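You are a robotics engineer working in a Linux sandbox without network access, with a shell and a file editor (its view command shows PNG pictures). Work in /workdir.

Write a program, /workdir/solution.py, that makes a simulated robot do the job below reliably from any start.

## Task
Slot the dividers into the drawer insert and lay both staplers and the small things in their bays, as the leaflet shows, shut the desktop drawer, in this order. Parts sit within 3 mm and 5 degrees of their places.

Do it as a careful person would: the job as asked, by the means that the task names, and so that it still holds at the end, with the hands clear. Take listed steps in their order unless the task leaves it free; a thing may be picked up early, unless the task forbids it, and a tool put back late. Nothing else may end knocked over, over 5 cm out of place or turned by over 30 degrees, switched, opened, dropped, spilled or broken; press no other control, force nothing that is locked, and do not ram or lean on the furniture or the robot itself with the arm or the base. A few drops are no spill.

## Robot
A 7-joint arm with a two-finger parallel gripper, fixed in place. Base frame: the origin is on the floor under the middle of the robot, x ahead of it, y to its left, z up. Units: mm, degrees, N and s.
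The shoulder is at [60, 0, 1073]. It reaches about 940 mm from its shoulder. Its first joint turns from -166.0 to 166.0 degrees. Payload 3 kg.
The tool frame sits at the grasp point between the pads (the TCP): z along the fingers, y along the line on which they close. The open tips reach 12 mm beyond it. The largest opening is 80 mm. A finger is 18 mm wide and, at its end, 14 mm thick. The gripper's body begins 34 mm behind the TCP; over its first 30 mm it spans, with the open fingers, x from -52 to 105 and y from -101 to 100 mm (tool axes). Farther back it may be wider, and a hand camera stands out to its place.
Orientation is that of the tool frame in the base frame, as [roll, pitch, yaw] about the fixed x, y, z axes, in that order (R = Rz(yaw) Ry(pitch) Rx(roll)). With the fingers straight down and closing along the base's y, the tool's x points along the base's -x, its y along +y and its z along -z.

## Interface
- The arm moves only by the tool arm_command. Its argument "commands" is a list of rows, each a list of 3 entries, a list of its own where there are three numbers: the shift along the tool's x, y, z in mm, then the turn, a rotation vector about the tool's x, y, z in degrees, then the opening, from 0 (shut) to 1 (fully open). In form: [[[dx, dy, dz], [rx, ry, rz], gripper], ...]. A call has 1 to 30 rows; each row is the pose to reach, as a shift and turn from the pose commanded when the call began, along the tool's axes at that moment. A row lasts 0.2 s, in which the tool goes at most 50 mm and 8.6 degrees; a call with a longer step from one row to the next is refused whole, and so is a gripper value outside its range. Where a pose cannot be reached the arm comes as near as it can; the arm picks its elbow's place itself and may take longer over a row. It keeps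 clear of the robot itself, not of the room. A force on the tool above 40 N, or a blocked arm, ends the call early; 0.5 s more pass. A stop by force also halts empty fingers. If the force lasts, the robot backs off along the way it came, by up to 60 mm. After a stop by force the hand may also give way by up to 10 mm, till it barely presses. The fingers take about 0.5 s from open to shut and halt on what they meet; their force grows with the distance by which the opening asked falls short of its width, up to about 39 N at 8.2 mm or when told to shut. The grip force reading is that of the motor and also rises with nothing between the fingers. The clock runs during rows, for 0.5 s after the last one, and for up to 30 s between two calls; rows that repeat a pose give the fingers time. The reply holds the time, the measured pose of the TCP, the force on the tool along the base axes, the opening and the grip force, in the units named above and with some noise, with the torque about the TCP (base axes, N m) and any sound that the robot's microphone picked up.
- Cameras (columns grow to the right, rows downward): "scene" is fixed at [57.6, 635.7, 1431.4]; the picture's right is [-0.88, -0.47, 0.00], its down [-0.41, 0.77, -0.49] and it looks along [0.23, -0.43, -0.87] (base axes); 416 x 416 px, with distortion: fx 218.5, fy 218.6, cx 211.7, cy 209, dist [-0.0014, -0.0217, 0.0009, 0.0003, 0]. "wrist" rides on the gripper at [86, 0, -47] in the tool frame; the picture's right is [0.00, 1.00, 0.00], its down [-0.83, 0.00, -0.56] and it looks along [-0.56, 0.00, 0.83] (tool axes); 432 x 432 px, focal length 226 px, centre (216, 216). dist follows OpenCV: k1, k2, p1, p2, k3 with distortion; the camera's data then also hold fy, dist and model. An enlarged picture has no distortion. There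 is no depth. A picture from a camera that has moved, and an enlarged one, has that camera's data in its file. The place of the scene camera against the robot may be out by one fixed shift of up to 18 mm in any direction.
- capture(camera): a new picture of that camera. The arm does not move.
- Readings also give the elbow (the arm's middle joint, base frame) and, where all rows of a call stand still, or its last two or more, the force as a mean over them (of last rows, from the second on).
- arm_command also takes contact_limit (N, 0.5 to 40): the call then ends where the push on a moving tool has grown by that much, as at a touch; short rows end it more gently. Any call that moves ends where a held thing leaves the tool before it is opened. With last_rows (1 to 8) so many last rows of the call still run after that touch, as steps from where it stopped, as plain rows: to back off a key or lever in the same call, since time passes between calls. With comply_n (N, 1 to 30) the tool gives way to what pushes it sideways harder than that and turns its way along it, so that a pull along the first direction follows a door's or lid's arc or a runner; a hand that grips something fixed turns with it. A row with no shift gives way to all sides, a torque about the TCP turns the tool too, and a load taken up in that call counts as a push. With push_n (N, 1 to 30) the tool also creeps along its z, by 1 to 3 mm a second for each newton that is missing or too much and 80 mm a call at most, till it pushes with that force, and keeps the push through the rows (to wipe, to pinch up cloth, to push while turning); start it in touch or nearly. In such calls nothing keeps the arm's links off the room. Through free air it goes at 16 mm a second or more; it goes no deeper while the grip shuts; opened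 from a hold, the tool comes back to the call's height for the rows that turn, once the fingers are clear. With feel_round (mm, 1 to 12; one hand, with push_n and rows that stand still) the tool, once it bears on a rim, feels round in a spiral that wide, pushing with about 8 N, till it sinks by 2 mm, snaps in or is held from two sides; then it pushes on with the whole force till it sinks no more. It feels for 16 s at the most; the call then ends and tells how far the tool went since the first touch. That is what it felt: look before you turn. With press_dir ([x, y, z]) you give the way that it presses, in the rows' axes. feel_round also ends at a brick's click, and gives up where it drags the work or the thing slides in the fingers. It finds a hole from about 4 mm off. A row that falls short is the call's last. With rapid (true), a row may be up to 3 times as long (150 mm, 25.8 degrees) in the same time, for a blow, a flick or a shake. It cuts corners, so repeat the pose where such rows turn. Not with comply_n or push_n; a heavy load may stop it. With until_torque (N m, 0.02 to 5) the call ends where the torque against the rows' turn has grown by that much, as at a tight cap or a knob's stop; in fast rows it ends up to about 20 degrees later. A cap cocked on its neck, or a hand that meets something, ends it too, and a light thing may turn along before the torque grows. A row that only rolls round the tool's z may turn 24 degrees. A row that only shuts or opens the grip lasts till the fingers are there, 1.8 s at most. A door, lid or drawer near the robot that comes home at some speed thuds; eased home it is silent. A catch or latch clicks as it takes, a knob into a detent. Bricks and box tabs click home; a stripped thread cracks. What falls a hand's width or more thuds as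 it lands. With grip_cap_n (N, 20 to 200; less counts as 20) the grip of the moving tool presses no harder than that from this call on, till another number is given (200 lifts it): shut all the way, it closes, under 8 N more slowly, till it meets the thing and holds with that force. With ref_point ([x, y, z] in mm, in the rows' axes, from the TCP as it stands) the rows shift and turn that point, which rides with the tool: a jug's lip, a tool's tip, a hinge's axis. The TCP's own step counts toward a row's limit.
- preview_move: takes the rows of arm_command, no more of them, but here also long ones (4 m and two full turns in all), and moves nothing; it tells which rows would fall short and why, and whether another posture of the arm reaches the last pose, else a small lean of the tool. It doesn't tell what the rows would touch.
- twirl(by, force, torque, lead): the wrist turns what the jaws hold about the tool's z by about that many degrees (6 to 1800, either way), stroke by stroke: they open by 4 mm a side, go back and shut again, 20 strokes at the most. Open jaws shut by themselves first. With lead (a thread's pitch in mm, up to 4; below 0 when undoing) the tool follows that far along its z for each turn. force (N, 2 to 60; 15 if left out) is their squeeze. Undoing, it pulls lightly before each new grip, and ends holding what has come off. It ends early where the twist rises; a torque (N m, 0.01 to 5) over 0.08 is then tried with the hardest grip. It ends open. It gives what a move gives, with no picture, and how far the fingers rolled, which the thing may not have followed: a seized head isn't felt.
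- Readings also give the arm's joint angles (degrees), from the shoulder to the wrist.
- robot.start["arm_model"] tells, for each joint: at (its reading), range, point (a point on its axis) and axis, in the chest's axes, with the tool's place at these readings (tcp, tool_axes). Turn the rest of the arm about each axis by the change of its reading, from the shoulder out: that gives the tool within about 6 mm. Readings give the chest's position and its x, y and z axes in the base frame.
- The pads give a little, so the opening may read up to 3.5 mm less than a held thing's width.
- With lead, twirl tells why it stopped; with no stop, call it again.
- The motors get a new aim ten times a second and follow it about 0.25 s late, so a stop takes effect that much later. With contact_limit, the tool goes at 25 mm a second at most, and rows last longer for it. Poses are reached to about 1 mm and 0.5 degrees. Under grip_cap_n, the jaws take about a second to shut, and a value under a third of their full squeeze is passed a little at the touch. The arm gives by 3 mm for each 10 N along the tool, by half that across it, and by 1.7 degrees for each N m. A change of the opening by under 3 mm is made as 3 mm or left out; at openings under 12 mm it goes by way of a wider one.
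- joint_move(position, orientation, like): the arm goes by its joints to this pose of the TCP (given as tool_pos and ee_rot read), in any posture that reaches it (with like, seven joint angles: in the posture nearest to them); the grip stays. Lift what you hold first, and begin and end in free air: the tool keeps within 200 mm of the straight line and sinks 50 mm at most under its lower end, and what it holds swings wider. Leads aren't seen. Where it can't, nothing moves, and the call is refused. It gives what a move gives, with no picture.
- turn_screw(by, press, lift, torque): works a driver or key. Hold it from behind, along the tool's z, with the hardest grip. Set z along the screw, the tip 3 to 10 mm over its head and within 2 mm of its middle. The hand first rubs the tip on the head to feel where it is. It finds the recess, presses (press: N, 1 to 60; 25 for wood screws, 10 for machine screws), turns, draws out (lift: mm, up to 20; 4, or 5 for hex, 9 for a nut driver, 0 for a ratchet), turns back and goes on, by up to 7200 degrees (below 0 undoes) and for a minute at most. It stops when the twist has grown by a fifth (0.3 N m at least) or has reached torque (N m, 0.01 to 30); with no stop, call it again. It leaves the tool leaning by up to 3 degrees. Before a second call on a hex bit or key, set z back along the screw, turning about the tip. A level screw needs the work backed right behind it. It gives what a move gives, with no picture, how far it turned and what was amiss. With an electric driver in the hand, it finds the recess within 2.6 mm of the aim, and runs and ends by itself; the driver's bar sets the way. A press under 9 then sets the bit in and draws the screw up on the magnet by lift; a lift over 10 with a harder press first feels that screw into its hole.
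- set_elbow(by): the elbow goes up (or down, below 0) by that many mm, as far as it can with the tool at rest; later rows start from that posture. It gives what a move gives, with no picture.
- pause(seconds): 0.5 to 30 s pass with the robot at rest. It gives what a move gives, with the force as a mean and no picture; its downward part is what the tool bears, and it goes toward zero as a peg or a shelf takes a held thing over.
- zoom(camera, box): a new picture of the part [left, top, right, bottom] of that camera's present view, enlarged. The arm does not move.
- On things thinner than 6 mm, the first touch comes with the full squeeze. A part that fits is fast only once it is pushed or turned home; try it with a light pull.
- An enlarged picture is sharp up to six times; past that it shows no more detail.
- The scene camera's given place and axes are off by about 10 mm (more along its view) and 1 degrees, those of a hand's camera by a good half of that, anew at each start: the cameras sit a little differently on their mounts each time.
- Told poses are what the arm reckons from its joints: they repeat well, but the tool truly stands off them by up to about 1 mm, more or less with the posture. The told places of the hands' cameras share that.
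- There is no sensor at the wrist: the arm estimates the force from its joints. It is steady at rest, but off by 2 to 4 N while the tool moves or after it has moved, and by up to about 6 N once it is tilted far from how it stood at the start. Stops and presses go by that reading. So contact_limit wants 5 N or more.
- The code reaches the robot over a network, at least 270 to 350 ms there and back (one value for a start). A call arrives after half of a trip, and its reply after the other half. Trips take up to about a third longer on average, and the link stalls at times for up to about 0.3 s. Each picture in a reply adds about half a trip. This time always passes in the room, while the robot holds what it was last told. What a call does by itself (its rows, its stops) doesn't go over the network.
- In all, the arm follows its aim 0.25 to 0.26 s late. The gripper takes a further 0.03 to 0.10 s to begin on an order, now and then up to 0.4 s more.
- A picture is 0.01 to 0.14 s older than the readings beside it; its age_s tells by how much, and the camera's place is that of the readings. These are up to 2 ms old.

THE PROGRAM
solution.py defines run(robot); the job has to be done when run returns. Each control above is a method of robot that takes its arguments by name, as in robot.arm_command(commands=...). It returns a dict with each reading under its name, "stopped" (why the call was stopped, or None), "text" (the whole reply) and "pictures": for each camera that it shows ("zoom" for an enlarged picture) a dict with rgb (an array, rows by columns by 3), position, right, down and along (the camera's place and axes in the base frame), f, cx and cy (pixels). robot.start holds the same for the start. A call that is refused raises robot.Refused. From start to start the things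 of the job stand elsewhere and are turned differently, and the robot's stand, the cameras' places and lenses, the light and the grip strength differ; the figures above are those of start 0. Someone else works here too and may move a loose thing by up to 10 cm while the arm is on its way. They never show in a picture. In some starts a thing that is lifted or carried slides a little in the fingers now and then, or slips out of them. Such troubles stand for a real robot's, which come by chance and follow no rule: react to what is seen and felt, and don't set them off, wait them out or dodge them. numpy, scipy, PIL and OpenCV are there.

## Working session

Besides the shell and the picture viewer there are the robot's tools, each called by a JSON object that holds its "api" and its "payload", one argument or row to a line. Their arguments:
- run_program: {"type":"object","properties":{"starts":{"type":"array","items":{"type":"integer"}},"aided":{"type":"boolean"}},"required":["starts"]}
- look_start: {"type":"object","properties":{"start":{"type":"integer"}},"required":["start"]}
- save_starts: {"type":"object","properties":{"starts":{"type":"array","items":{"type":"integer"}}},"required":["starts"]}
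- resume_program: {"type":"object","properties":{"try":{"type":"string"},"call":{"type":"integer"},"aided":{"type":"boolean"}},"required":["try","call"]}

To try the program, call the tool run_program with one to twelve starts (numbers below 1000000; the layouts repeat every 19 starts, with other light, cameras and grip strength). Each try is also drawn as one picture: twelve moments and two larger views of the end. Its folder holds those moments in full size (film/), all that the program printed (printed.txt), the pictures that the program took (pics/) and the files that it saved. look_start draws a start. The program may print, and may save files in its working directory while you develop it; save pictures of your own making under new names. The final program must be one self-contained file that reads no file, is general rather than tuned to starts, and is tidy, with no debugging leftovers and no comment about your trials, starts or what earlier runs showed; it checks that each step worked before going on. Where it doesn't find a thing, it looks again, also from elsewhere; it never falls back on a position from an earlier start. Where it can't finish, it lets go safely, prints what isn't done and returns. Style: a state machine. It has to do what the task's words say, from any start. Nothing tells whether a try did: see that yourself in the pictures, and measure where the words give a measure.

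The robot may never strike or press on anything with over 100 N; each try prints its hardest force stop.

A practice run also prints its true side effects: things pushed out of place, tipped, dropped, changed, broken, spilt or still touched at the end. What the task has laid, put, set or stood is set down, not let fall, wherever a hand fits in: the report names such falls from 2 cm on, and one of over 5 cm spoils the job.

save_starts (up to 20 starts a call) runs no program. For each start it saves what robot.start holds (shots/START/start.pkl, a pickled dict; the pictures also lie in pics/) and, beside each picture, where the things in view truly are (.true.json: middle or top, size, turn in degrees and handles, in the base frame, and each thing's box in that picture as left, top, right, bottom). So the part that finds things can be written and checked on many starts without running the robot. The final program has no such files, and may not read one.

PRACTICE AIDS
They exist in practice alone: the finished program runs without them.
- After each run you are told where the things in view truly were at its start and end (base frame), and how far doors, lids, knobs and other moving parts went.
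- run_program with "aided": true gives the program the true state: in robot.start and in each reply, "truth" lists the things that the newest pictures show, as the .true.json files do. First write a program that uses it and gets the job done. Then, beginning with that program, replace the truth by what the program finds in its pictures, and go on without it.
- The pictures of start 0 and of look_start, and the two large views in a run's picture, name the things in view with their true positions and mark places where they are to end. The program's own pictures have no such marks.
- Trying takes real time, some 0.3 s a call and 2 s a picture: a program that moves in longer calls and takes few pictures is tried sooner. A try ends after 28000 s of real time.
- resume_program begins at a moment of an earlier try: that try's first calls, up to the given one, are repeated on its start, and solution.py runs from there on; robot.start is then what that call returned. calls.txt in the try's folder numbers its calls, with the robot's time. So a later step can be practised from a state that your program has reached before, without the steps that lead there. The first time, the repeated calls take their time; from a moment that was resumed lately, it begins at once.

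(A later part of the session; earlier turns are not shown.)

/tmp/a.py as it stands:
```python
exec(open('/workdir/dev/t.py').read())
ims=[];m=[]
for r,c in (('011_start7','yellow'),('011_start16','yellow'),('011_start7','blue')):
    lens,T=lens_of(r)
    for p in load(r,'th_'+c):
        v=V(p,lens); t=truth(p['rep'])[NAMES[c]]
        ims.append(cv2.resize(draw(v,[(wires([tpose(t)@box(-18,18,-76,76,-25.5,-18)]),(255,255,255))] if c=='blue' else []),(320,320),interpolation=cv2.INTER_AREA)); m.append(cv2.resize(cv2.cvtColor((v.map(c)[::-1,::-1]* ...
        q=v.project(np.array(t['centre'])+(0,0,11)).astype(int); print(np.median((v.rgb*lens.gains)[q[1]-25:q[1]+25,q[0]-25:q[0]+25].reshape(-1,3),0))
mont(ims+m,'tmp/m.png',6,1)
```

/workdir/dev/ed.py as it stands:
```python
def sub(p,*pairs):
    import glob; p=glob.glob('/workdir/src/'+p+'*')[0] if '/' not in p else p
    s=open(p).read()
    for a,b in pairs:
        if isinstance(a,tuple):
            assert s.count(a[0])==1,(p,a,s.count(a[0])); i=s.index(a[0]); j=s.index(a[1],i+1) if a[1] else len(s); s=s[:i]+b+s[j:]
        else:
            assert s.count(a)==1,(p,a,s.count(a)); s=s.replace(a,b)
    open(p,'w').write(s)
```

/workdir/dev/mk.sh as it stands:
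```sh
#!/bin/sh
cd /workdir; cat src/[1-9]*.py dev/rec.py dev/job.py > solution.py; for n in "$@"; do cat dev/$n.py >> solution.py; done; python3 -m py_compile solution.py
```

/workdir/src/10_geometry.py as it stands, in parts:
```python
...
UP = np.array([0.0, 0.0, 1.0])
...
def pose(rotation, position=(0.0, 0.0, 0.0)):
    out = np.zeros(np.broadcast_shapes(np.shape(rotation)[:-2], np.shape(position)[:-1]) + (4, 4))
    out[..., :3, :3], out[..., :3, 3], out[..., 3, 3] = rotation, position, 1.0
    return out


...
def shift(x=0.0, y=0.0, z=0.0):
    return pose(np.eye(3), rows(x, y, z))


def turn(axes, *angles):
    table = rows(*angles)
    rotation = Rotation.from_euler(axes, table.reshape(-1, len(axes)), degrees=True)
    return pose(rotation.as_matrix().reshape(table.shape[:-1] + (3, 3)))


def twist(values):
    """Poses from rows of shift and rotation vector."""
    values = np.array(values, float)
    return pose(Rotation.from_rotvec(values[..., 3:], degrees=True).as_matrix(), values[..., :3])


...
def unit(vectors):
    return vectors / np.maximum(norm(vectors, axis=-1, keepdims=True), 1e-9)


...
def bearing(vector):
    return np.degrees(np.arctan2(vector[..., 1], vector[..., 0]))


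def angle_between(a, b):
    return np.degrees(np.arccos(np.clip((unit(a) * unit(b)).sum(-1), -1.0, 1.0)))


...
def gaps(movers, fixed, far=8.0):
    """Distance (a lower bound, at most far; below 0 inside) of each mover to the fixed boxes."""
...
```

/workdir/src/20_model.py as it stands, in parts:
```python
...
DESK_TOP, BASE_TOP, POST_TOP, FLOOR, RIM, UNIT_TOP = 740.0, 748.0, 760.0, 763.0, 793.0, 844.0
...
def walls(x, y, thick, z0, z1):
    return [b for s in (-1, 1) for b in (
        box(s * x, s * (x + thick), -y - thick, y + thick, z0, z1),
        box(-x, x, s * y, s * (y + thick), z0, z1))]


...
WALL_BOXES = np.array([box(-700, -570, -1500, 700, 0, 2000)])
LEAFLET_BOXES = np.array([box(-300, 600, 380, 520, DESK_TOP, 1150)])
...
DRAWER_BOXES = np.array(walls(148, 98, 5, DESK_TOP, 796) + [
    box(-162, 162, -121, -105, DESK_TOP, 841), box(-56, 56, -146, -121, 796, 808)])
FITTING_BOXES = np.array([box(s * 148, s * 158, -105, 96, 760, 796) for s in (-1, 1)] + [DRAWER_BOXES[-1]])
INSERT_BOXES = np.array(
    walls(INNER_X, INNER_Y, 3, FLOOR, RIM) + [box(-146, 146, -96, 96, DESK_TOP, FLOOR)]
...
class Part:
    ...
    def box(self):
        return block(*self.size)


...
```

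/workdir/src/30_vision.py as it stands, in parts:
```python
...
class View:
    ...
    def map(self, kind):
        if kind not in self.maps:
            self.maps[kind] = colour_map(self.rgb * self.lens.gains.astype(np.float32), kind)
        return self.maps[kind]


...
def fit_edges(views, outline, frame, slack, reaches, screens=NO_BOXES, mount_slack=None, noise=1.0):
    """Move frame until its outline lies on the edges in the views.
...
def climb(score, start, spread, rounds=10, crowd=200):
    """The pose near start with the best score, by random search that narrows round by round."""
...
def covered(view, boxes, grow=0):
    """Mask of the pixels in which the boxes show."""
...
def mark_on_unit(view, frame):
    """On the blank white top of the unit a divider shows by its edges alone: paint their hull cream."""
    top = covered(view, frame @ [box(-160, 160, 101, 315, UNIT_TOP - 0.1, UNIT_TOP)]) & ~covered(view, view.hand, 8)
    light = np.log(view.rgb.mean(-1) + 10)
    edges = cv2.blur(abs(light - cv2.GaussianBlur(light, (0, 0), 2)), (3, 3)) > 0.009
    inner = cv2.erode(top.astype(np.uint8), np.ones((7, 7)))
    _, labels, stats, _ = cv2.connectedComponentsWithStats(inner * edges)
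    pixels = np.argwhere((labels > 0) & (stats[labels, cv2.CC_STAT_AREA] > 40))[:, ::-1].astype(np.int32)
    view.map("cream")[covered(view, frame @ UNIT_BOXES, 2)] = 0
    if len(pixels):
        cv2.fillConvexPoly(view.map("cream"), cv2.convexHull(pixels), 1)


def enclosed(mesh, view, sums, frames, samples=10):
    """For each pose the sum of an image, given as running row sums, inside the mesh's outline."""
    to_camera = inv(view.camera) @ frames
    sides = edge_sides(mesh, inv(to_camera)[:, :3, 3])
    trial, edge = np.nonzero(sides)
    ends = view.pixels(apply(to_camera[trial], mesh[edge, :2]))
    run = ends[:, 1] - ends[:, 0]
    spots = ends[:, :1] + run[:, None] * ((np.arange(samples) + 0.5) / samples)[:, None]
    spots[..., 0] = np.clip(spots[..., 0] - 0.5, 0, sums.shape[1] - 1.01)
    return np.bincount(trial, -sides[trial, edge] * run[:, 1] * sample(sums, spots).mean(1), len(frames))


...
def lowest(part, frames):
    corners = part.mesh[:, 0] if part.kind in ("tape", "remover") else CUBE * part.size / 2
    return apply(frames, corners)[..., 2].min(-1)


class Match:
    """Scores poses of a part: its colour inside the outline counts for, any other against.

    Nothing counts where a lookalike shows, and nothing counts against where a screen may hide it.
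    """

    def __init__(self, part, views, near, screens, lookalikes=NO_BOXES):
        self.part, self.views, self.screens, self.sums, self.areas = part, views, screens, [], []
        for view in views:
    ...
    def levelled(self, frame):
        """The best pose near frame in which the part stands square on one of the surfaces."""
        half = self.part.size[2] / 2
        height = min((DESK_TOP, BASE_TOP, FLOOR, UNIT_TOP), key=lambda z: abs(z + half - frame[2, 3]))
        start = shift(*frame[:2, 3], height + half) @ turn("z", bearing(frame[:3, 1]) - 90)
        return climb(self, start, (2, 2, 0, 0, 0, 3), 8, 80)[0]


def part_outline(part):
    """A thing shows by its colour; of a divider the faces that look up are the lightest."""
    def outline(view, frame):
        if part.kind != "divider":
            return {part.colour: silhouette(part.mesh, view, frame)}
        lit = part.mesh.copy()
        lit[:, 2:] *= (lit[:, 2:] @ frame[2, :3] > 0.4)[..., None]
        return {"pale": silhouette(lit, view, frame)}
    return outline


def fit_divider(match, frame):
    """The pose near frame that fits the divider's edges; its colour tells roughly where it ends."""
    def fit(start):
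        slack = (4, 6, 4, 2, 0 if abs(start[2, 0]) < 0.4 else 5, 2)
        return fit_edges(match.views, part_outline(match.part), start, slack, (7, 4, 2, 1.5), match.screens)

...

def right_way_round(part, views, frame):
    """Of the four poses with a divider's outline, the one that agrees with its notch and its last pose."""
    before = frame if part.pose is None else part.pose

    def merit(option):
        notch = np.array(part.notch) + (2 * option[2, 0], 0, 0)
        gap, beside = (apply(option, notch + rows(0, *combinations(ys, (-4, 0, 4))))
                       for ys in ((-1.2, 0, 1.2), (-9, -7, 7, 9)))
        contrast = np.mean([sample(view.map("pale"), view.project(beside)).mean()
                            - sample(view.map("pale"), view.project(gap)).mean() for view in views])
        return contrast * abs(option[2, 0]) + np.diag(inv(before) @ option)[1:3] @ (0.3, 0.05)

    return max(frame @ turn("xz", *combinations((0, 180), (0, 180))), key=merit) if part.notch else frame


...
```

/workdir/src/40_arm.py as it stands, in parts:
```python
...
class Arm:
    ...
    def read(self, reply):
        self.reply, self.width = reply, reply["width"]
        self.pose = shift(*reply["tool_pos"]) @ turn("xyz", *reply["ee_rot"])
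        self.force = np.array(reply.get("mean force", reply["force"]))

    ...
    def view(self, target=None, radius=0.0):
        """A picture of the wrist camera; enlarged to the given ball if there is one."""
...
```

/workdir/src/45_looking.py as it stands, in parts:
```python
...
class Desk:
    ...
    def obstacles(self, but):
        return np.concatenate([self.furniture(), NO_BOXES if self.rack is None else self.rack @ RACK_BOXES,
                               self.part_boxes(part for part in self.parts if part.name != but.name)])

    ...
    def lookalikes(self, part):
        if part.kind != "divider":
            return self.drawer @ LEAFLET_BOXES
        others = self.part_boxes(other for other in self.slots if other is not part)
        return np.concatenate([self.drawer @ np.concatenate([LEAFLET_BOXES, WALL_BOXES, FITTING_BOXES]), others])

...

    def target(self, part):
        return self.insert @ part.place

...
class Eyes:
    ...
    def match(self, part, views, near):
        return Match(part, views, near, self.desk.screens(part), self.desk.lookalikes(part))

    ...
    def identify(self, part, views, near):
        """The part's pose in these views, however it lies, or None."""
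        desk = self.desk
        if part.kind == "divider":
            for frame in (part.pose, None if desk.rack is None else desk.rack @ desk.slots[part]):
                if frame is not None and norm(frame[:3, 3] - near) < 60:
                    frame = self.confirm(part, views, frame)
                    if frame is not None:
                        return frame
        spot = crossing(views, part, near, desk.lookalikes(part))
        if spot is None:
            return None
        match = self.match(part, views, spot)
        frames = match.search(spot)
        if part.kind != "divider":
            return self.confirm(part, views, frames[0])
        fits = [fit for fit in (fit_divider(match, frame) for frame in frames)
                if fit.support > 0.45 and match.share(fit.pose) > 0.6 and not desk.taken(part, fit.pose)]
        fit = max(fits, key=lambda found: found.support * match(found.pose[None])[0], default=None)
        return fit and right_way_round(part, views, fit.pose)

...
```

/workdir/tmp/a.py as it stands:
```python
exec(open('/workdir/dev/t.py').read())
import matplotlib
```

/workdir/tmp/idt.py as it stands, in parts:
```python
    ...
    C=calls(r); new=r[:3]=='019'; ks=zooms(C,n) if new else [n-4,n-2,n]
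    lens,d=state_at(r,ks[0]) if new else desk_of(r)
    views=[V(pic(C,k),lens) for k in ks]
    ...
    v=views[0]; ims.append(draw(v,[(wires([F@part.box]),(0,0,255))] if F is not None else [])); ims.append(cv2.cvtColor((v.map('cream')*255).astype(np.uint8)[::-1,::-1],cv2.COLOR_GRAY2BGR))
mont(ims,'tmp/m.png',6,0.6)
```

View /workdir/tmp/m.png

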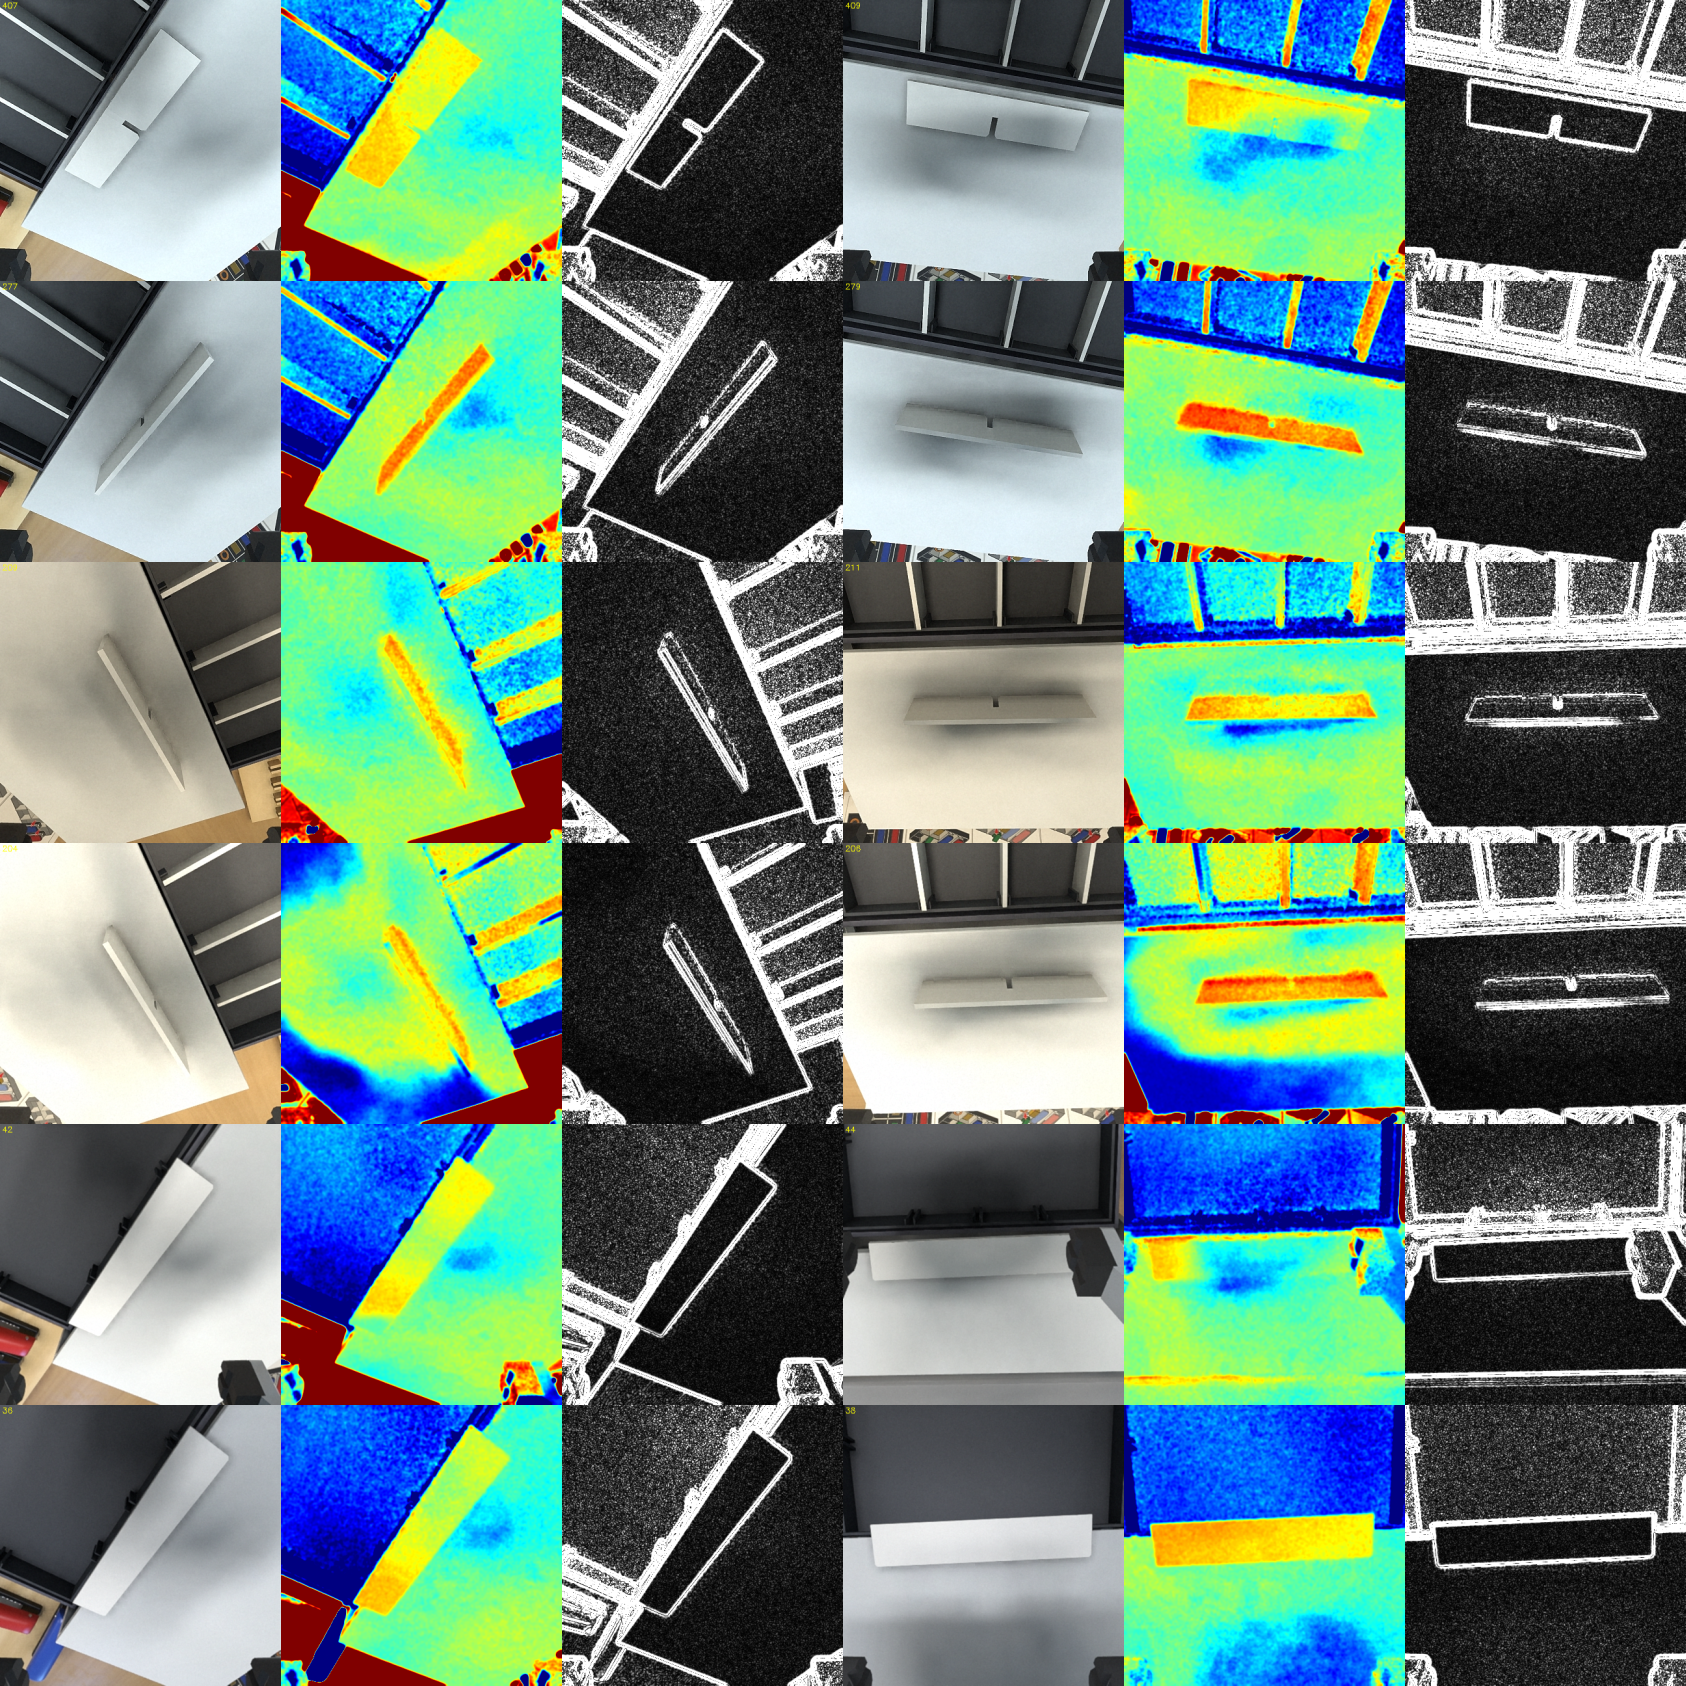

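```bash
cd /workdir && sed -i "s/else desk_of(r)/else desk_of('011_'+r.split('_')[1])/" tmp/idt.py && cat > tmp/e.py <<'E'
exec(open('dev/ed.py').read())
sub('45',
("""        fit = max(fits, key=lambda found: found.support * match(found.pose[None])[0], default=None)
""","""        fit = max(fits, default=None, key=lambda found: (
            desk.bears(part, found.pose), found.support * match(found.pose[None])[0]))
"""),
("    def target(self, part):",'''    def bears(self, part, frame):
        """Whether the part would rest on something at frame."""
        return lowest(part, frame) < POST_TOP + 3 or gaps(frame @ part.box, self.obstacles(part)) < 3

    def target(self, part):'''))
E
python3 tmp/e.py; python3 tmp/idt.py
```

```text
019_start19 394 [ -1.  119.2 846. ] yaw 89.7 tilt 90.3 | TRUE [ -0.3 119.8 846. ] yaw -89.8 tilt 90 0.6s
019_start19 264 [  0.7 140.  861.6] yaw 89.5 tilt 0.1 | TRUE [  1.  139.6 862. ] yaw 89.2 tilt 0 0.1s
019_start25 196 [  1.3 139.2 861.5] yaw 89.9 tilt 0.7 | TRUE [  1.1 138.5 862. ] yaw 90.1 tilt 0 0.1s
019_start25 526 [-22.9 139.4 861.7] yaw 89.8 tilt 0.1 | TRUE [-33.6 139.1 862. ] yaw 90.1 tilt 0 0.1s
019_start25 564 [ 51.3 124.6 871.8] yaw -90.5 tilt 55.9 | TRUE [ 50.6 138.6 862. ] yaw -89.9 tilt 0 0.4s
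019_start26 192 [ -1.2 139.4 862.6] yaw -90.2 tilt 0.3 | TRUE [ -0.8 139.4 862. ] yaw -90.1 tilt 0 0.1s
015_start6 46 None | TRUE [  0.  101.3 846. ] yaw -89.9 tilt 90 0.4s
017_start7 40 [  1.2 102.  845.3] yaw 90.9 tilt 89.1 | TRUE [  0.8 103.2 846. ] yaw -90.1 tilt 90 0.5s
013_start18 17 [-310.5  -47.7  759.7] yaw 173.8 tilt 54.3 | TRUE [-311.   -47.4  760. ] yaw -5.9 tilt 56 0.5s
013_start18 69 [-291.7  -49.3  761.8] yaw 168.9 tilt 90.8 | TRUE [-291.9  -49.5  762. ] yaw -3.9 tilt 90 0.5s
014_start6 39 [-288.2  128.5  741.7] yaw 86.4 tilt 89.8 | TRUE [-287.8  128.2  742. ] yaw -93.9 tilt 90 0.5s
015_start6 18 [ -1.7  -0.4 764.7] yaw -149.7 tilt 90.2 | TRUE [ -1.1  -0.5 765. ] yaw -148.9 tilt 90 0.5s
```

```bash
cd /workdir && sed -e "s/^for r,n in .*/for r,n in (('019_start25',526),('019_start25',564),('015_start6',46)):/" -e "s/^    v=views\[0\]; ims.*/    m=Eyes(None,d).match(part,views,near); sp=crossing(views,part,near,d.lookalikes(part)); print('spot',apply(inv(d.drawer),sp))\n    for f in m.search(sp):\n        g=fit_divider(m,f); print('   ',fmt(d,f),m(f[None]).round(),'->',fmt(d,g.pose),'%.2f %.2f'%(g.support,m.share(g.pose)),d.taken(part,g.pose))\n    for v in views: ims.append(np.ascontiguousarray((v.rgb[...,::-1]*(0.6+0.4*v.map('cream')[...,None]*(0,0,1))).astype(np.uint8)))/" -e "s/'tmp\/m.png',6,0.6/'tmp\/m.png',3,0.6/" tmp/idt.py > tmp/a.py; python3 tmp/a.py
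```

```text
019_start25 526 [-22.9 139.4 861.7] yaw 89.8 tilt 0.1 | TRUE [-33.6 139.1 862. ] yaw 90.1 tilt 0 0.1s
spot [-23.74 160.3  800.91]
    [-19.4 136.5 868.3] yaw 87.6 tilt 58.7 [2955.] -> [-24.2 139.4 869.3] yaw 92.0 tilt 60.9 0.02 0.96 False
    [-19.9 139.8 863.5] yaw 86.3 tilt 72.1 [2937.] -> [-24.4 135.2 857. ] yaw 86.9 tilt 73.5 0.14 0.99 False
    [-29.5 142.1 859.4] yaw -90.2 tilt 117.7 [2939.] -> [-33.7 125.3 871.1] yaw -90.0 tilt 119.7 0.46 1.05 False
    [-20.9 139.7 863.8] yaw -94.8 tilt 125.9 [2896.] -> [-28.1 143.  857. ] yaw -101.4 tilt 130.9 0.09 0.95 False
    [-21.3 146.1 854.6] yaw 97.1 tilt 77.3 [2769.] -> [-20.6 155.7 851.8] yaw 94.8 tilt 76.0 0.19 0.98 True
    [-30.6 146.4 851.7] yaw -90.3 tilt 53.6 [2674.] -> [-24.  150.1 846.4] yaw -93.8 tilt 51.7 0.13 0.93 True
019_start25 564 [ 51.3 124.6 871.8] yaw -90.5 tilt 55.9 | TRUE [ 50.6 138.6 862. ] yaw -89.9 tilt 0 0.5s
spot [ 52.74 151.28 829.26]
    [ 42.3 128.2 877.2] yaw 87.6 tilt 77.3 [2540.] -> [ 50.6 123.5 874.6] yaw 89.5 tilt 78.0 0.48 0.98 False
    [ 42.2 128.2 877.4] yaw 87.4 tilt 77.7 [2539.] -> [ 50.6 123.4 874.7] yaw 89.5 tilt 78.4 0.48 0.98 False
    [ 43.3 128.7 875.2] yaw 89.3 tilt 73.4 [2532.] -> [ 43.4 124.  873.2] yaw 89.9 tilt 73.4 0.43 0.98 False
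    [ 45.1 130.7 873.3] yaw -87.9 tilt 79.3 [2518.] -> [ 51.3 123.7 874.1] yaw -89.7 tilt 77.6 0.48 0.98 False
    [ 41.9 127.9 878.1] yaw -93.1 tilt 103.4 [2539.] -> [ 41.6 123.6 874.4] yaw -90.6 tilt 102.3 0.43 0.98 False
    [ 45.8 130.2 872.1] yaw -90.4 tilt 129.8 [2506.] -> [ 40.9 125.7 870.1] yaw -90.2 tilt 130.5 0.43 0.98 False
015_start6 46 None | TRUE [  0.  101.3 846. ] yaw -89.9 tilt 90 0.4s
spot [ 21.36 145.24 778.72]
    [  3.1 112.4 847. ] yaw 90.1 tilt 65.7 [2993.] -> [  0.2 102.6 843.2] yaw 90.1 tilt 85.1 0.95 0.99 True
    [  2.3 113.1 850.1] yaw 90.4 tilt 75.1 [2997.] -> [  0.2 102.5 843.6] yaw 90.2 tilt 85.6 0.96 0.98 True
    [  2.2 114.  853.9] yaw -90.5 tilt 99.4 [3001.] -> [  0.2 110.1 856. ] yaw -90.9 tilt 99.1 0.07 0.97 False
    [  3.  118.1 840.2] yaw 88.5 tilt 116.6 [2888.] -> [  0.4 114.2 838.7] yaw 87.2 tilt 114.5 0.07 0.98 True
    [  5.9 118.6 827.3] yaw -97.3 tilt 120.0 [2854.] -> [  0.2 103.2 841.8] yaw -90.3 tilt 95.3 0.95 0.99 True
    [  3.3 126.7 813.2] yaw -93.1 tilt 46.4 [2753.] -> [  3.3 126.7 813.2] yaw -93.1 tilt 46.4 0.00 0.99 True
```

View /workdir/tmp/m.png

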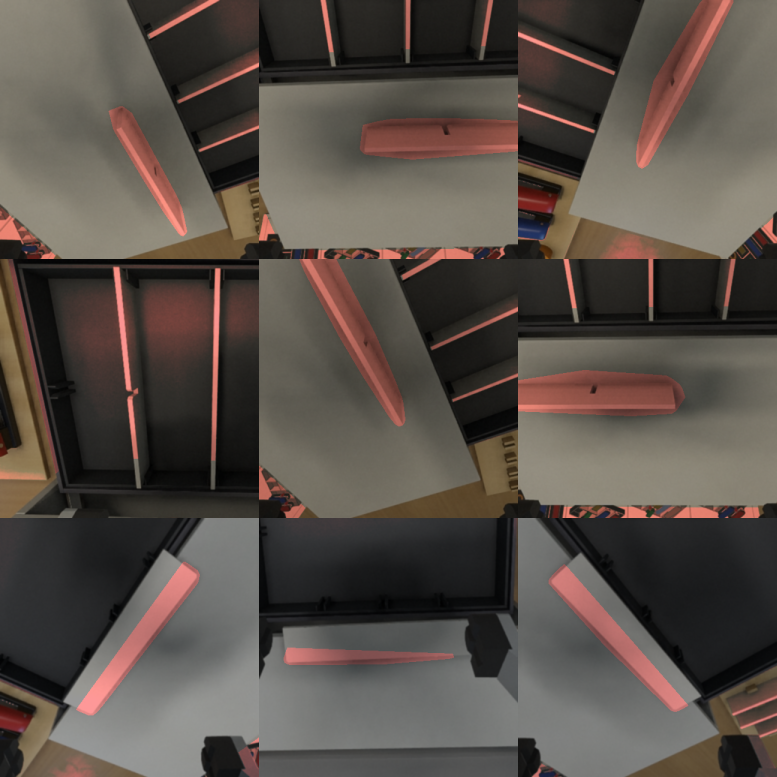

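```bash
cd /workdir && cat > tmp/e.py <<'E'
exec(open('dev/ed.py').read())
sub('20',
("""FITTING_BOXES = np.array([box(s * 148, s * 158, -105, 96, 760, 796) for s in (-1, 1)] + [DRAWER_BOXES[-1]])
""","""PALE_BOXES = np.array([*WALL_BOXES, *LEAFLET_BOXES, DRAWER_BOXES[-1],
                       *shift(0, 208) @ walls(158, 105, 9, DESK_TOP, UNIT_TOP),
                       *(box(s * 148, s * 158, -105, 96, 760, 796) for s in (-1, 1))])
"""))
sub('45',
("self.drawer @ np.concatenate([LEAFLET_BOXES, WALL_BOXES, FITTING_BOXES]), others","self.drawer @ PALE_BOXES, others"),
("""        fits = [fit for fit in""","""        along = shift(*frames[0][:3, 3]) @ turn("z", bearing(frames[0][:3, 1]) - 90)
        frames += [match.levelled(along @ turn("y", roll)) for roll in (0, 90)]
        fits = [fit for fit in"""))
sub('30',
(('    top = covered(view, frame @ [box(-160','def enclosed('),'''    top = covered(view, frame @ [box(-161, 161, 100, 316, UNIT_TOP - 0.1, UNIT_TOP)])
    light = np.log(view.rgb.mean(-1) + 10)
    edges = cv2.blur(abs(light - cv2.GaussianBlur(light, (0, 0), 1.5)), (3, 3)) > 0.008
    inner = cv2.erode((top & ~covered(view, view.hand, 8)).astype(np.uint8), np.ones((5, 5)))
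    _, labels, stats, _ = cv2.connectedComponentsWithStats(inner * edges)
    pixels = np.argwhere((labels > 0) & (stats[labels, cv2.CC_STAT_AREA] > 40))[:, ::-1].astype(np.int32)
    hull = np.zeros_like(inner)
    if len(pixels):
        cv2.fillConvexPoly(hull, cv2.convexHull(pixels), 1)
    view.map("cream")[top] = cv2.erode(hull, np.ones((5, 5)))[top]


'''),
(('        """The best pose near frame in which the part stands square','def part_outline'),'''        """The best pose near frame in which the part lies square on one of the surfaces."""
        start = squared(self.part, frame)
        lie = pose(start[:3, :3])
        return climb(lambda frames: self(frames @ lie), shift(*start[:3, 3]), (3, 3, 0, 0, 0, 3), 8, 80)[0] @ lie


'''),
('class Match:','''def squared(part, frame):
    """frame, turned and moved as little as puts one face of the part on one of the surfaces."""
    axis = abs(frame[2, :3]).argmax()
    normal, half = frame[:3, axis] * np.sign(frame[2, axis]), part.size[axis] / 2
    surfaces = (DESK_TOP, BASE_TOP, FLOOR, UNIT_TOP) + (POST_TOP,) * (part.kind == "divider")
    height = min(surfaces, key=lambda z: abs(z + half - frame[2, 3]))
    righting = unit(np.cross(normal, UP)) * angle_between(normal, UP)
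    return twist([*frame[:2, 3], height + half, *righting]) @ pose(frame[:3, :3])


def level_slack(frame):
    """Slack for fit_edges that lets a part slide and turn on the surface it lies on."""
    upward = abs(frame[2, :3]) > 0.9
    return np.r_[3 * ~upward, 3 * upward]


class Match:'''),
(('    def fit(start):','def right_way_round'),'''    def fit(start, slack=None):
        free = (4, 6, 4, 2, 0 if abs(start[2, 0]) < 0.4 else 5, 2)
        return fit_edges(match.views, part_outline(match.part), start, free if slack is None else slack,
                         (7, 4, 2, 1.5), match.screens)

    best, slides = fit(frame), np.arange(-60, 61, 2)
    scores = match(best.pose @ shift(y=slides))
    slide = slides[(scores - 0.002 * abs(scores.max() * slides)).argmax()]
    if abs(slide) > 4:
        best = fit(best.pose @ shift(y=slide))
    if abs(best.pose[2, 0]) < 0.97:
        return best
    flat = squared(match.part, best.pose)
    flat = fit(flat, level_slack(flat))
    return flat if flat.support > 0.93 * best.support else best


def fit_thing(match, frame, in_bay):
    """The pose near frame that fits the thing's outline; lying square if that fits as well.

    Close to the floor of a bay there is nothing that could hold it at a slant.
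    """
    level = match.levelled(frame)
    scores = match(np.array([level, frame]))
    settled = in_bay and abs(frame - level)[2, 3] < 7 and frame[2, :3] @ level[2, :3] > 0.9
    square = scores[0] > (0.85 if settled else 0.97) * scores[1]
    start, slack = (level, level_slack(level)) if square else (frame, (2, 2, 2, 3, 3, 3))
    return fit_edges(match.views, part_outline(match.part), start, slack, (3, 2, 1.5), match.screens)


'''))
E
python3 tmp/e.py; sed -i "s/('019_start25',564)/('019_start25',565)/" tmp/idt.py; python3 tmp/idt.py; dev/mk.sh
```

```text
019_start19 394 [ -1.  119.2 846. ] yaw 89.6 tilt 90.0 | TRUE [ -0.3 119.8 846. ] yaw -89.8 tilt 90 0.8s
019_start19 264 [  0.7 140.  861.6] yaw 89.5 tilt 0.1 | TRUE [  1.  139.6 862. ] yaw 89.2 tilt 0 0.1s
019_start25 196 [  1.2 139.2 861.5] yaw 89.9 tilt 0.7 | TRUE [  1.1 138.5 862. ] yaw 90.1 tilt 0 0.1s
019_start25 526 [-22.9 139.4 861.7] yaw 89.8 tilt 0.1 | TRUE [-33.6 139.1 862. ] yaw 90.1 tilt 0 0.1s
019_start25 565 [ 51.  131.8 864. ] yaw -91.1 tilt 21.5 | TRUE [ 50.6 138.6 862. ] yaw -89.9 tilt 0 0.6s
019_start26 192 [ -1.2 139.4 862.6] yaw -90.2 tilt 0.3 | TRUE [ -0.8 139.4 862. ] yaw -90.1 tilt 0 0.1s
015_start6 46 None | TRUE [  0.  101.3 846. ] yaw -89.9 tilt 90 0.5s
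017_start7 40 [  1.2 101.7 846. ] yaw -89.1 tilt 90.0 | TRUE [  0.8 103.2 846. ] yaw -90.1 tilt 90 0.7s
013_start18 17 [-310.5  -47.7  759.7] yaw 173.8 tilt 54.3 | TRUE [-311.   -47.4  760. ] yaw -5.9 tilt 56 0.6s
013_start18 69 [-291.7  -49.3  762. ] yaw -11.1 tilt 90.0 | TRUE [-291.9  -49.5  762. ] yaw -3.9 tilt 90 0.8s
014_start6 39 [-288.2  128.4  742. ] yaw -93.6 tilt 90.0 | TRUE [-287.8  128.2  742. ] yaw -93.9 tilt 90 0.8s
015_start6 18 [ -1.8  -0.4 765. ] yaw 30.3 tilt 90.0 | TRUE [ -1.1  -0.5 765. ] yaw -148.9 tilt 90 0.8s
```

{"api": "run_program", "payload": {
  "starts": [19,21,22,23,24,25,26,27],
  "aided": true
}}

```text
start 19: the program ran to its end; ended at 620 s after 312 calls; force stops 0; side effects: none; picture: runs/020_start19/film.png
truly, at the start (base frame, mm): plain divider middle [140.0, 727.0, 766.0], turned -59.0 degrees; plain divider middle [177.0, 666.0, 766.0], turned -59.0 degrees; notched divider middle [196.0, 635.0, 766.0], turned -59.0 degrees; short divider middle [160.0, 697.0, 766.0], turned -59.0 degrees; red stapler middle [559.0, 354.0, 773.0], turned 135.0 degrees; blue stapler middle [573.0, 269.0, 773.0], turned -48.0 degrees; yellow staple refill middle [642.0, 149.0, 758.0], turned 61.0 degrees; green staple remover middle [729.0, 222.0, 762.0], turned 41.0 degrees; orange tape roll middle [730.0, 310.0, 757.0], turned -45.0 degrees; desktop drawer middle [358.0, 485.0, 777.0], slid to 200.0 (shut 0.0, open 200.0); stationery board middle [615.0, 297.0, 744.0], turned -45.0 degrees
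truly, at the end (base frame, mm): plain divider middle [342.0, 572.0, 781.0], turned 135.0 degrees; plain divider middle [391.0, 523.0, 781.0], turned -45.0 degrees; notched divider middle [196.0, 635.0, 766.0], turned -59.0 degrees; short divider middle [160.0, 697.0, 766.0], turned -59.0 degrees; red stapler middle [559.0, 354.0, 773.0], turned 135.0 degrees; blue stapler middle [573.0, 269.0, 773.0], turned -48.0 degrees; yellow staple refill middle [642.0, 149.0, 758.0], turned 61.0 degrees; green staple remover middle [729.0, 222.0, 762.0], turned 41.0 degrees; orange tape roll middle [730.0, 310.0, 757.0], turned -45.0 degrees; desktop drawer middle [358.0, 485.0, 777.0], slid to 200.0 (shut 0.0, open 200.0); stationery board middle [615.0, 297.0, 744.0], turned -45.0 degrees; drawer insert middle [392.0, 521.0, 776.0], turned -45.0 degrees
truly, parts that move: desktop drawer slides from 0 (shut) to 200 (open) mm: 200 at the start, 200 to 200 on the way, 200 at the end

start 21: the program ran to its end; ended at 1460 s after 727 calls; force stops 0; side effects: none; picture: runs/020_start21/film.png
truly, at the start (base frame, mm): plain divider middle [597.0, 323.0, 766.0], turned -90.0 degrees; plain divider middle [596.0, 251.0, 766.0], turned -90.0 degrees; notched divider middle [596.0, 215.0, 766.0], turned -90.0 degrees; short divider middle [598.0, 287.0, 766.0], turned -90.0 degrees; red stapler middle [645.0, -245.0, 773.0], turned 90.0 degrees; blue stapler middle [645.0, -317.0, 773.0], turned 90.0 degrees; yellow staple refill middle [573.0, -418.0, 759.0], turned 21.0 degrees; green staple remover middle [670.0, -390.0, 765.0], turned 32.0 degrees; orange tape roll middle [700.0, -483.0, 749.0], turned -114.0 degrees; desktop drawer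 middle [596.0, -10.0, 777.0], slid to 200.0 (shut 0.0, open 200.0); drawer insert middle [647.0, -10.0, 776.0], turned -90.0 degrees
truly, at the end (base frame, mm): plain divider middle [669.0, -33.0, 765.0], turned -169.0 degrees; plain divider middle [786.0, -6.0, 862.0], turned 180.0 degrees; notched divider middle [596.0, 214.0, 766.0], turned -91.0 degrees; short divider middle [598.0, 286.0, 766.0], turned -91.0 degrees; red stapler middle [645.0, -245.0, 773.0], turned 90.0 degrees; blue stapler middle [645.0, -317.0, 773.0], turned 90.0 degrees; yellow staple refill middle [573.0, -418.0, 759.0], turned 21.0 degrees; green staple remover middle [670.0, -390.0, 765.0], turned 32.0 degrees; orange tape roll middle [700.0, -483.0, 749.0], turned -114.0 degrees; desktop drawer middle [606.0, -10.0, 777.0], slid to 190.0 (shut 0.0, open 200.0); desktop drawer unit middle [855.0, -10.0, 792.0], turned -90.0 degrees; drawer insert middle [657.0, -9.0, 776.0], turned -90.0 degrees; drawer leaflet middle [1103.0, 16.0, 873.0], turned -88.0 degrees; divider rack middle [596.0, 268.0, 750.0], turned -91.0 degrees; stationery board middle [645.0, -325.0, 744.0], turned -90.0 degrees
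truly, parts that move: desktop drawer slides from 0 (shut) to 200 (open) mm: 200 at the start, 190 to 200 on the way, 190 at the end

start 22: the program ran to its end; ended at 477 s after 231 calls; force stops 0; side effects: none; picture: runs/020_start22/film.png
truly, at the start (base frame, mm): plain divider middle [225.0, 606.0, 766.0], turned -52.0 degrees; plain divider middle [270.0, 549.0, 766.0], turned -52.0 degrees; notched divider middle [292.0, 521.0, 766.0], turned -52.0 degrees; short divider middle [248.0, 578.0, 766.0], turned -52.0 degrees; red stapler middle [665.0, 247.0, 773.0], turned 135.0 degrees; blue stapler middle [716.0, 197.0, 773.0], turned 135.0 degrees; yellow staple refill middle [717.0, 93.0, 759.0], turned -150.0 degrees; green staple remover middle [802.0, 112.0, 765.0], turned -67.0 degrees; orange tape roll middle [836.0, 204.0, 757.0], turned -45.0 degrees; desktop drawer middle [464.0, 379.0, 777.0], slid to 200.0 (shut 0.0, open 200.0); stationery board middle [721.0, 191.0, 744.0], turned -45.0 degrees
truly, at the end (base frame, mm): plain divider middle [450.0, 466.0, 781.0], turned -45.0 degrees; plain divider middle [499.0, 416.0, 781.0], turned -45.0 degrees; notched divider middle [292.0, 521.0, 766.0], turned -52.0 degrees; short divider middle [249.0, 578.0, 766.0], turned -52.0 degrees; red stapler middle [665.0, 247.0, 773.0], turned 135.0 degrees; blue stapler middle [716.0, 197.0, 773.0], turned 135.0 degrees; yellow staple refill middle [717.0, 93.0, 759.0], turned -150.0 degrees; green staple remover middle [802.0, 112.0, 765.0], turned -67.0 degrees; orange tape roll middle [836.0, 204.0, 757.0], turned -45.0 degrees; desktop drawer middle [464.0, 379.0, 777.0], slid to 200.0 (shut 0.0, open 200.0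); stationery board middle [721.0, 191.0, 744.0], turned -45.0 degrees; drawer insert middle [500.0, 415.0, 776.0], turned -45.0 degrees
truly, parts that move: desktop drawer slides from 0 (shut) to 200 (open) mm: 200 at the start, 200 to 200 on the way, 200 at the end

start 23: the program ran to its end; ended at 490 s after 252 calls; force stops 0; side effects: none; picture: runs/020_start23/film.png
truly, at the start (base frame, mm): plain divider middle [180.0, 770.0, 766.0], turned -40.0 degrees; plain divider middle [235.0, 723.0, 766.0], turned -40.0 degrees; notched divider middle [263.0, 700.0, 766.0], turned -40.0 degrees; short divider middle [209.0, 748.0, 766.0], turned -40.0 degrees; red stapler middle [559.0, 354.0, 773.0], turned 135.0 degrees; blue stapler middle [609.0, 303.0, 773.0], turned 135.0 degrees; yellow staple refill middle [771.0, 310.0, 759.0], turned -106.0 degrees; green staple remover middle [665.0, 274.0, 765.0], turned 141.0 degrees; orange tape roll middle [733.0, 226.0, 754.0], turned -138.0 degrees; desktop drawer middle [358.0, 485.0, 777.0], slid to 200.0 (shut 0.0, open 200.0); drawer insert middle [394.0, 521.0, 776.0], turned -45.0 degrees; divider rack middle [222.0, 735.0, 750.0], turned -40.0 degrees
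truly, at the end (base frame, mm): plain divider middle [343.0, 573.0, 781.0], turned 135.0 degrees; plain divider middle [392.0, 523.0, 781.0], turned -45.0 degrees; notched divider middle [263.0, 700.0, 766.0], turned -40.0 degrees; short divider middle [209.0, 748.0, 766.0], turned -40.0 degrees; red stapler middle [559.0, 354.0, 773.0], turned 135.0 degrees; blue stapler middle [609.0, 303.0, 773.0], turned 135.0 degrees; yellow staple refill middle [771.0, 310.0, 759.0], turned -106.0 degrees; green staple remover middle [665.0, 274.0, 765.0], turned 141.0 degrees; orange tape roll middle [733.0, 226.0, 754.0], turned -138.0 degrees; desktop drawer middle [358.0, 485.0, 777.0], slid to 200.0 (shut 0.0, open 200.0); stationery board middle [615.0, 297.0, 744.0], turned -45.0 degrees; drawer insert middle [393.0, 522.0, 776.0], turned -45.0 degrees
truly, parts that move: desktop drawer slides from 0 (shut) to 200 (open) mm: 200 at the start, 200 to 200 on the way, 200 at the end

start 24: the program ran to its end; ended at 562 s after 283 calls; force stops 0; side effects: none; picture: runs/020_start24/film.png
truly, at the start (base frame, mm): plain divider middle [110.0, 689.0, 766.0], turned -50.0 degrees; plain divider middle [156.0, 634.0, 766.0], turned -50.0 degrees; notched divider middle [179.0, 607.0, 766.0], turned -50.0 degrees; short divider middle [134.0, 663.0, 766.0], turned -50.0 degrees; red stapler middle [523.0, 318.0, 773.0], turned 135.0 degrees; blue stapler middle [574.0, 267.0, 773.0], turned 135.0 degrees; yellow staple refill middle [599.0, 107.0, 757.0], turned 114.0 degrees; green staple remover middle [693.0, 180.0, 762.0], turned -5.0 degrees; orange tape roll middle [694.0, 274.0, 757.0], turned -45.0 degrees; desktop drawer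 middle [322.0, 450.0, 777.0], slid to 200.0 (shut 0.0, open 200.0); stationery board middle [580.0, 262.0, 744.0], turned -45.0 degrees
truly, at the end (base frame, mm): plain divider middle [307.0, 536.0, 781.0], turned -44.0 degrees; plain divider middle [357.0, 487.0, 781.0], turned 136.0 degrees; notched divider middle [180.0, 606.0, 766.0], turned -50.0 degrees; short divider middle [134.0, 662.0, 766.0], turned -50.0 degrees; red stapler middle [523.0, 318.0, 773.0], turned 135.0 degrees; blue stapler middle [574.0, 267.0, 773.0], turned 135.0 degrees; yellow staple refill middle [599.0, 107.0, 757.0], turned 114.0 degrees; green staple remover middle [693.0, 180.0, 762.0], turned -5.0 degrees; orange tape roll middle [694.0, 274.0, 757.0], turned -45.0 degrees; desktop drawer middle [322.0, 450.0, 777.0], slid to 200.0 (shut 0.0, open 200.0); stationery board middle [580.0, 262.0, 744.0], turned -45.0 degrees; drawer insert middle [358.0, 486.0, 776.0], turned -44.0 degrees
truly, parts that move: desktop drawer slides from 0 (shut) to 200 (open) mm: 200 at the start, 200 to 200 on the way, 200 at the end

start 25: the program ran to its end; ended at 628 s after 315 calls; force stops 0; side effects: none; picture: runs/020_start25/film.png
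truly, at the start (base frame, mm): plain divider middle [303.0, 680.0, 766.0], turned -50.0 degrees; plain divider middle [349.0, 624.0, 766.0], turned -50.0 degrees; notched divider middle [372.0, 597.0, 766.0], turned -50.0 degrees; short divider middle [327.0, 653.0, 766.0], turned -50.0 degrees; red stapler middle [700.0, 283.0, 773.0], turned 135.0 degrees; blue stapler middle [751.0, 232.0, 773.0], turned 135.0 degrees; yellow staple refill middle [745.0, 89.0, 759.0], turned 93.0 degrees; green staple remover middle [841.0, 135.0, 764.0], turned -104.0 degrees; orange tape roll middle [877.0, 209.0, 757.0], turned -64.0 degrees; desktop drawer middle [499.0, 414.0, 777.0], slid to 200.0 (shut 0.0, open 200.0); drawer insert middle [535.0, 450.0, 776.0], turned -45.0 degrees; divider rack middle [338.0, 638.0, 750.0], turned -50.0 degrees; desktop drawer unit middle [682.0, 598.0, 792.0], turned -45.0 degrees
truly, at the end (base frame, mm): plain divider middle [484.0, 500.0, 781.0], turned 135.0 degrees; plain divider middle [533.0, 451.0, 781.0], turned 135.0 degrees; notched divider middle [373.0, 597.0, 766.0], turned -50.0 degrees; short divider middle [328.0, 653.0, 766.0], turned -50.0 degrees; red stapler middle [700.0, 283.0, 773.0], turned 135.0 degrees; blue stapler middle [751.0, 232.0, 773.0], turned 135.0 degrees; yellow staple refill middle [745.0, 89.0, 759.0], turned 93.0 degrees; green staple remover middle [841.0, 135.0, 764.0], turned -104.0 degrees; orange tape roll middle [877.0, 209.0, 757.0], turned -64.0 degrees; desktop drawer middle [499.0, 414.0, 777.0], slid to 200.0 (shut 0.0, open 200.0); stationery board middle [757.0, 226.0, 744.0], turned -45.0 degrees; drawer insert middle [534.0, 449.0, 776.0], turned -45.0 degrees
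truly, parts that move: desktop drawer slides from 0 (shut) to 200 (open) mm: 200 at the start, 200 to 200 on the way, 200 at the end

start 26: the program ran to its end; ended at 2007 s after 944 calls; force stops 0; side effects: none; picture: runs/020_start26/film.png
truly, at the start (base frame, mm): plain divider middle [154.0, 524.0, 766.0], turned -46.0 degrees; plain divider middle [204.0, 473.0, 766.0], turned -46.0 degrees; notched divider middle [229.0, 447.0, 766.0], turned -46.0 degrees; short divider middle [180.0, 500.0, 766.0], turned -46.0 degrees; red stapler middle [594.0, 177.0, 773.0], turned 135.0 degrees; blue stapler middle [694.0, 238.0, 773.0], turned -132.0 degrees; yellow staple refill middle [629.0, -39.0, 758.0], turned 27.0 degrees; green staple remover middle [746.0, 31.0, 762.0], turned -66.0 degrees; orange tape roll middle [803.0, 98.0, 755.0], turned -88.0 degrees; desktop drawer middle [393.0, 308.0, 777.0], slid to 200.0 (shut 0.0, open 200.0); drawer insert middle [429.0, 344.0, 776.0], turned -45.0 degrees; stationery board middle [651.0, 120.0, 744.0], turned -45.0 degrees; desktop drawer unit middle [576.0, 492.0, 792.0], turned -45.0 degrees
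truly, at the end (base frame, mm): plain divider middle [439.0, 311.0, 765.0], turned -102.0 degrees; plain divider middle [463.0, 391.0, 767.0], turned 87.0 degrees; notched divider middle [229.0, 447.0, 766.0], turned -46.0 degrees; short divider middle [180.0, 500.0, 766.0], turned -46.0 degrees; red stapler middle [594.0, 177.0, 773.0], turned 135.0 degrees; blue stapler middle [694.0, 238.0, 773.0], turned -132.0 degrees; yellow staple refill middle [629.0, -39.0, 758.0], turned 27.0 degrees; green staple remover middle [746.0, 31.0, 762.0], turned -66.0 degrees; orange tape roll middle [803.0, 98.0, 755.0], turned -88.0 degrees; desktop drawer middle [393.0, 308.0, 777.0], slid to 199.7 (shut 0.0, open 200.0); drawer insert middle [428.0, 346.0, 776.0], turned -45.0 degrees; desktop drawer unit middle [576.0, 492.0, 792.0], turned -45.0 degrees; divider rack middle [191.0, 486.0, 750.0], turned -46.0 degrees; stationery board middle [651.0, 120.0, 744.0], turned -45.0 degrees
truly, parts that move: desktop drawer slides from 0 (shut) to 200 (open) mm: 200 at the start, 199.7 to 200 on the way, 199.7 at the end

start 27: the program ran to its end; ended at 1379 s after 692 calls; force stops 0; side effects: none; picture: runs/020_start27/film.png
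truly, at the start (base frame, mm): plain divider middle [245.0, 701.0, 766.0], turned -33.0 degrees; plain divider middle [305.0, 661.0, 766.0], turned -33.0 degrees; notched divider middle [335.0, 642.0, 766.0], turned -33.0 degrees; short divider middle [276.0, 682.0, 766.0], turned -33.0 degrees; red stapler middle [665.0, 318.0, 773.0], turned 135.0 degrees; blue stapler middle [716.0, 267.0, 773.0], turned 135.0 degrees; yellow staple refill middle [663.0, 148.0, 759.0], turned 80.0 degrees; green staple remover middle [860.0, 181.0, 757.0], turned -6.0 degrees; orange tape roll middle [836.0, 274.0, 757.0], turned -45.0 degrees; desktop drawer middle [464.0, 450.0, 777.0], slid to 200.0 (shut 0.0, open 200.0)
truly, at the end (base frame, mm): plain divider middle [450.0, 536.0, 781.0], turned -46.0 degrees; plain divider middle [499.0, 486.0, 781.0], turned -45.0 degrees; notched divider middle [335.0, 642.0, 766.0], turned -33.0 degrees; short divider middle [276.0, 682.0, 766.0], turned -33.0 degrees; red stapler middle [665.0, 318.0, 773.0], turned 135.0 degrees; blue stapler middle [716.0, 267.0, 773.0], turned 135.0 degrees; yellow staple refill middle [663.0, 148.0, 759.0], turned 80.0 degrees; green staple remover middle [860.0, 181.0, 757.0], turned -6.0 degrees; orange tape roll middle [836.0, 274.0, 757.0], turned -45.0 degrees; desktop drawer middle [464.0, 450.0, 777.0], slid to 199.8 (shut 0.0, open 200.0); stationery board middle [721.0, 262.0, 744.0], turned -45.0 degrees; drawer insert middle [500.0, 485.0, 776.0], turned -45.0 degrees
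truly, parts that move: desktop drawer slides from 0 (shut) to 200 (open) mm: 200 at the start, 199.8 to 200 on the way, 199.8 at the end
```

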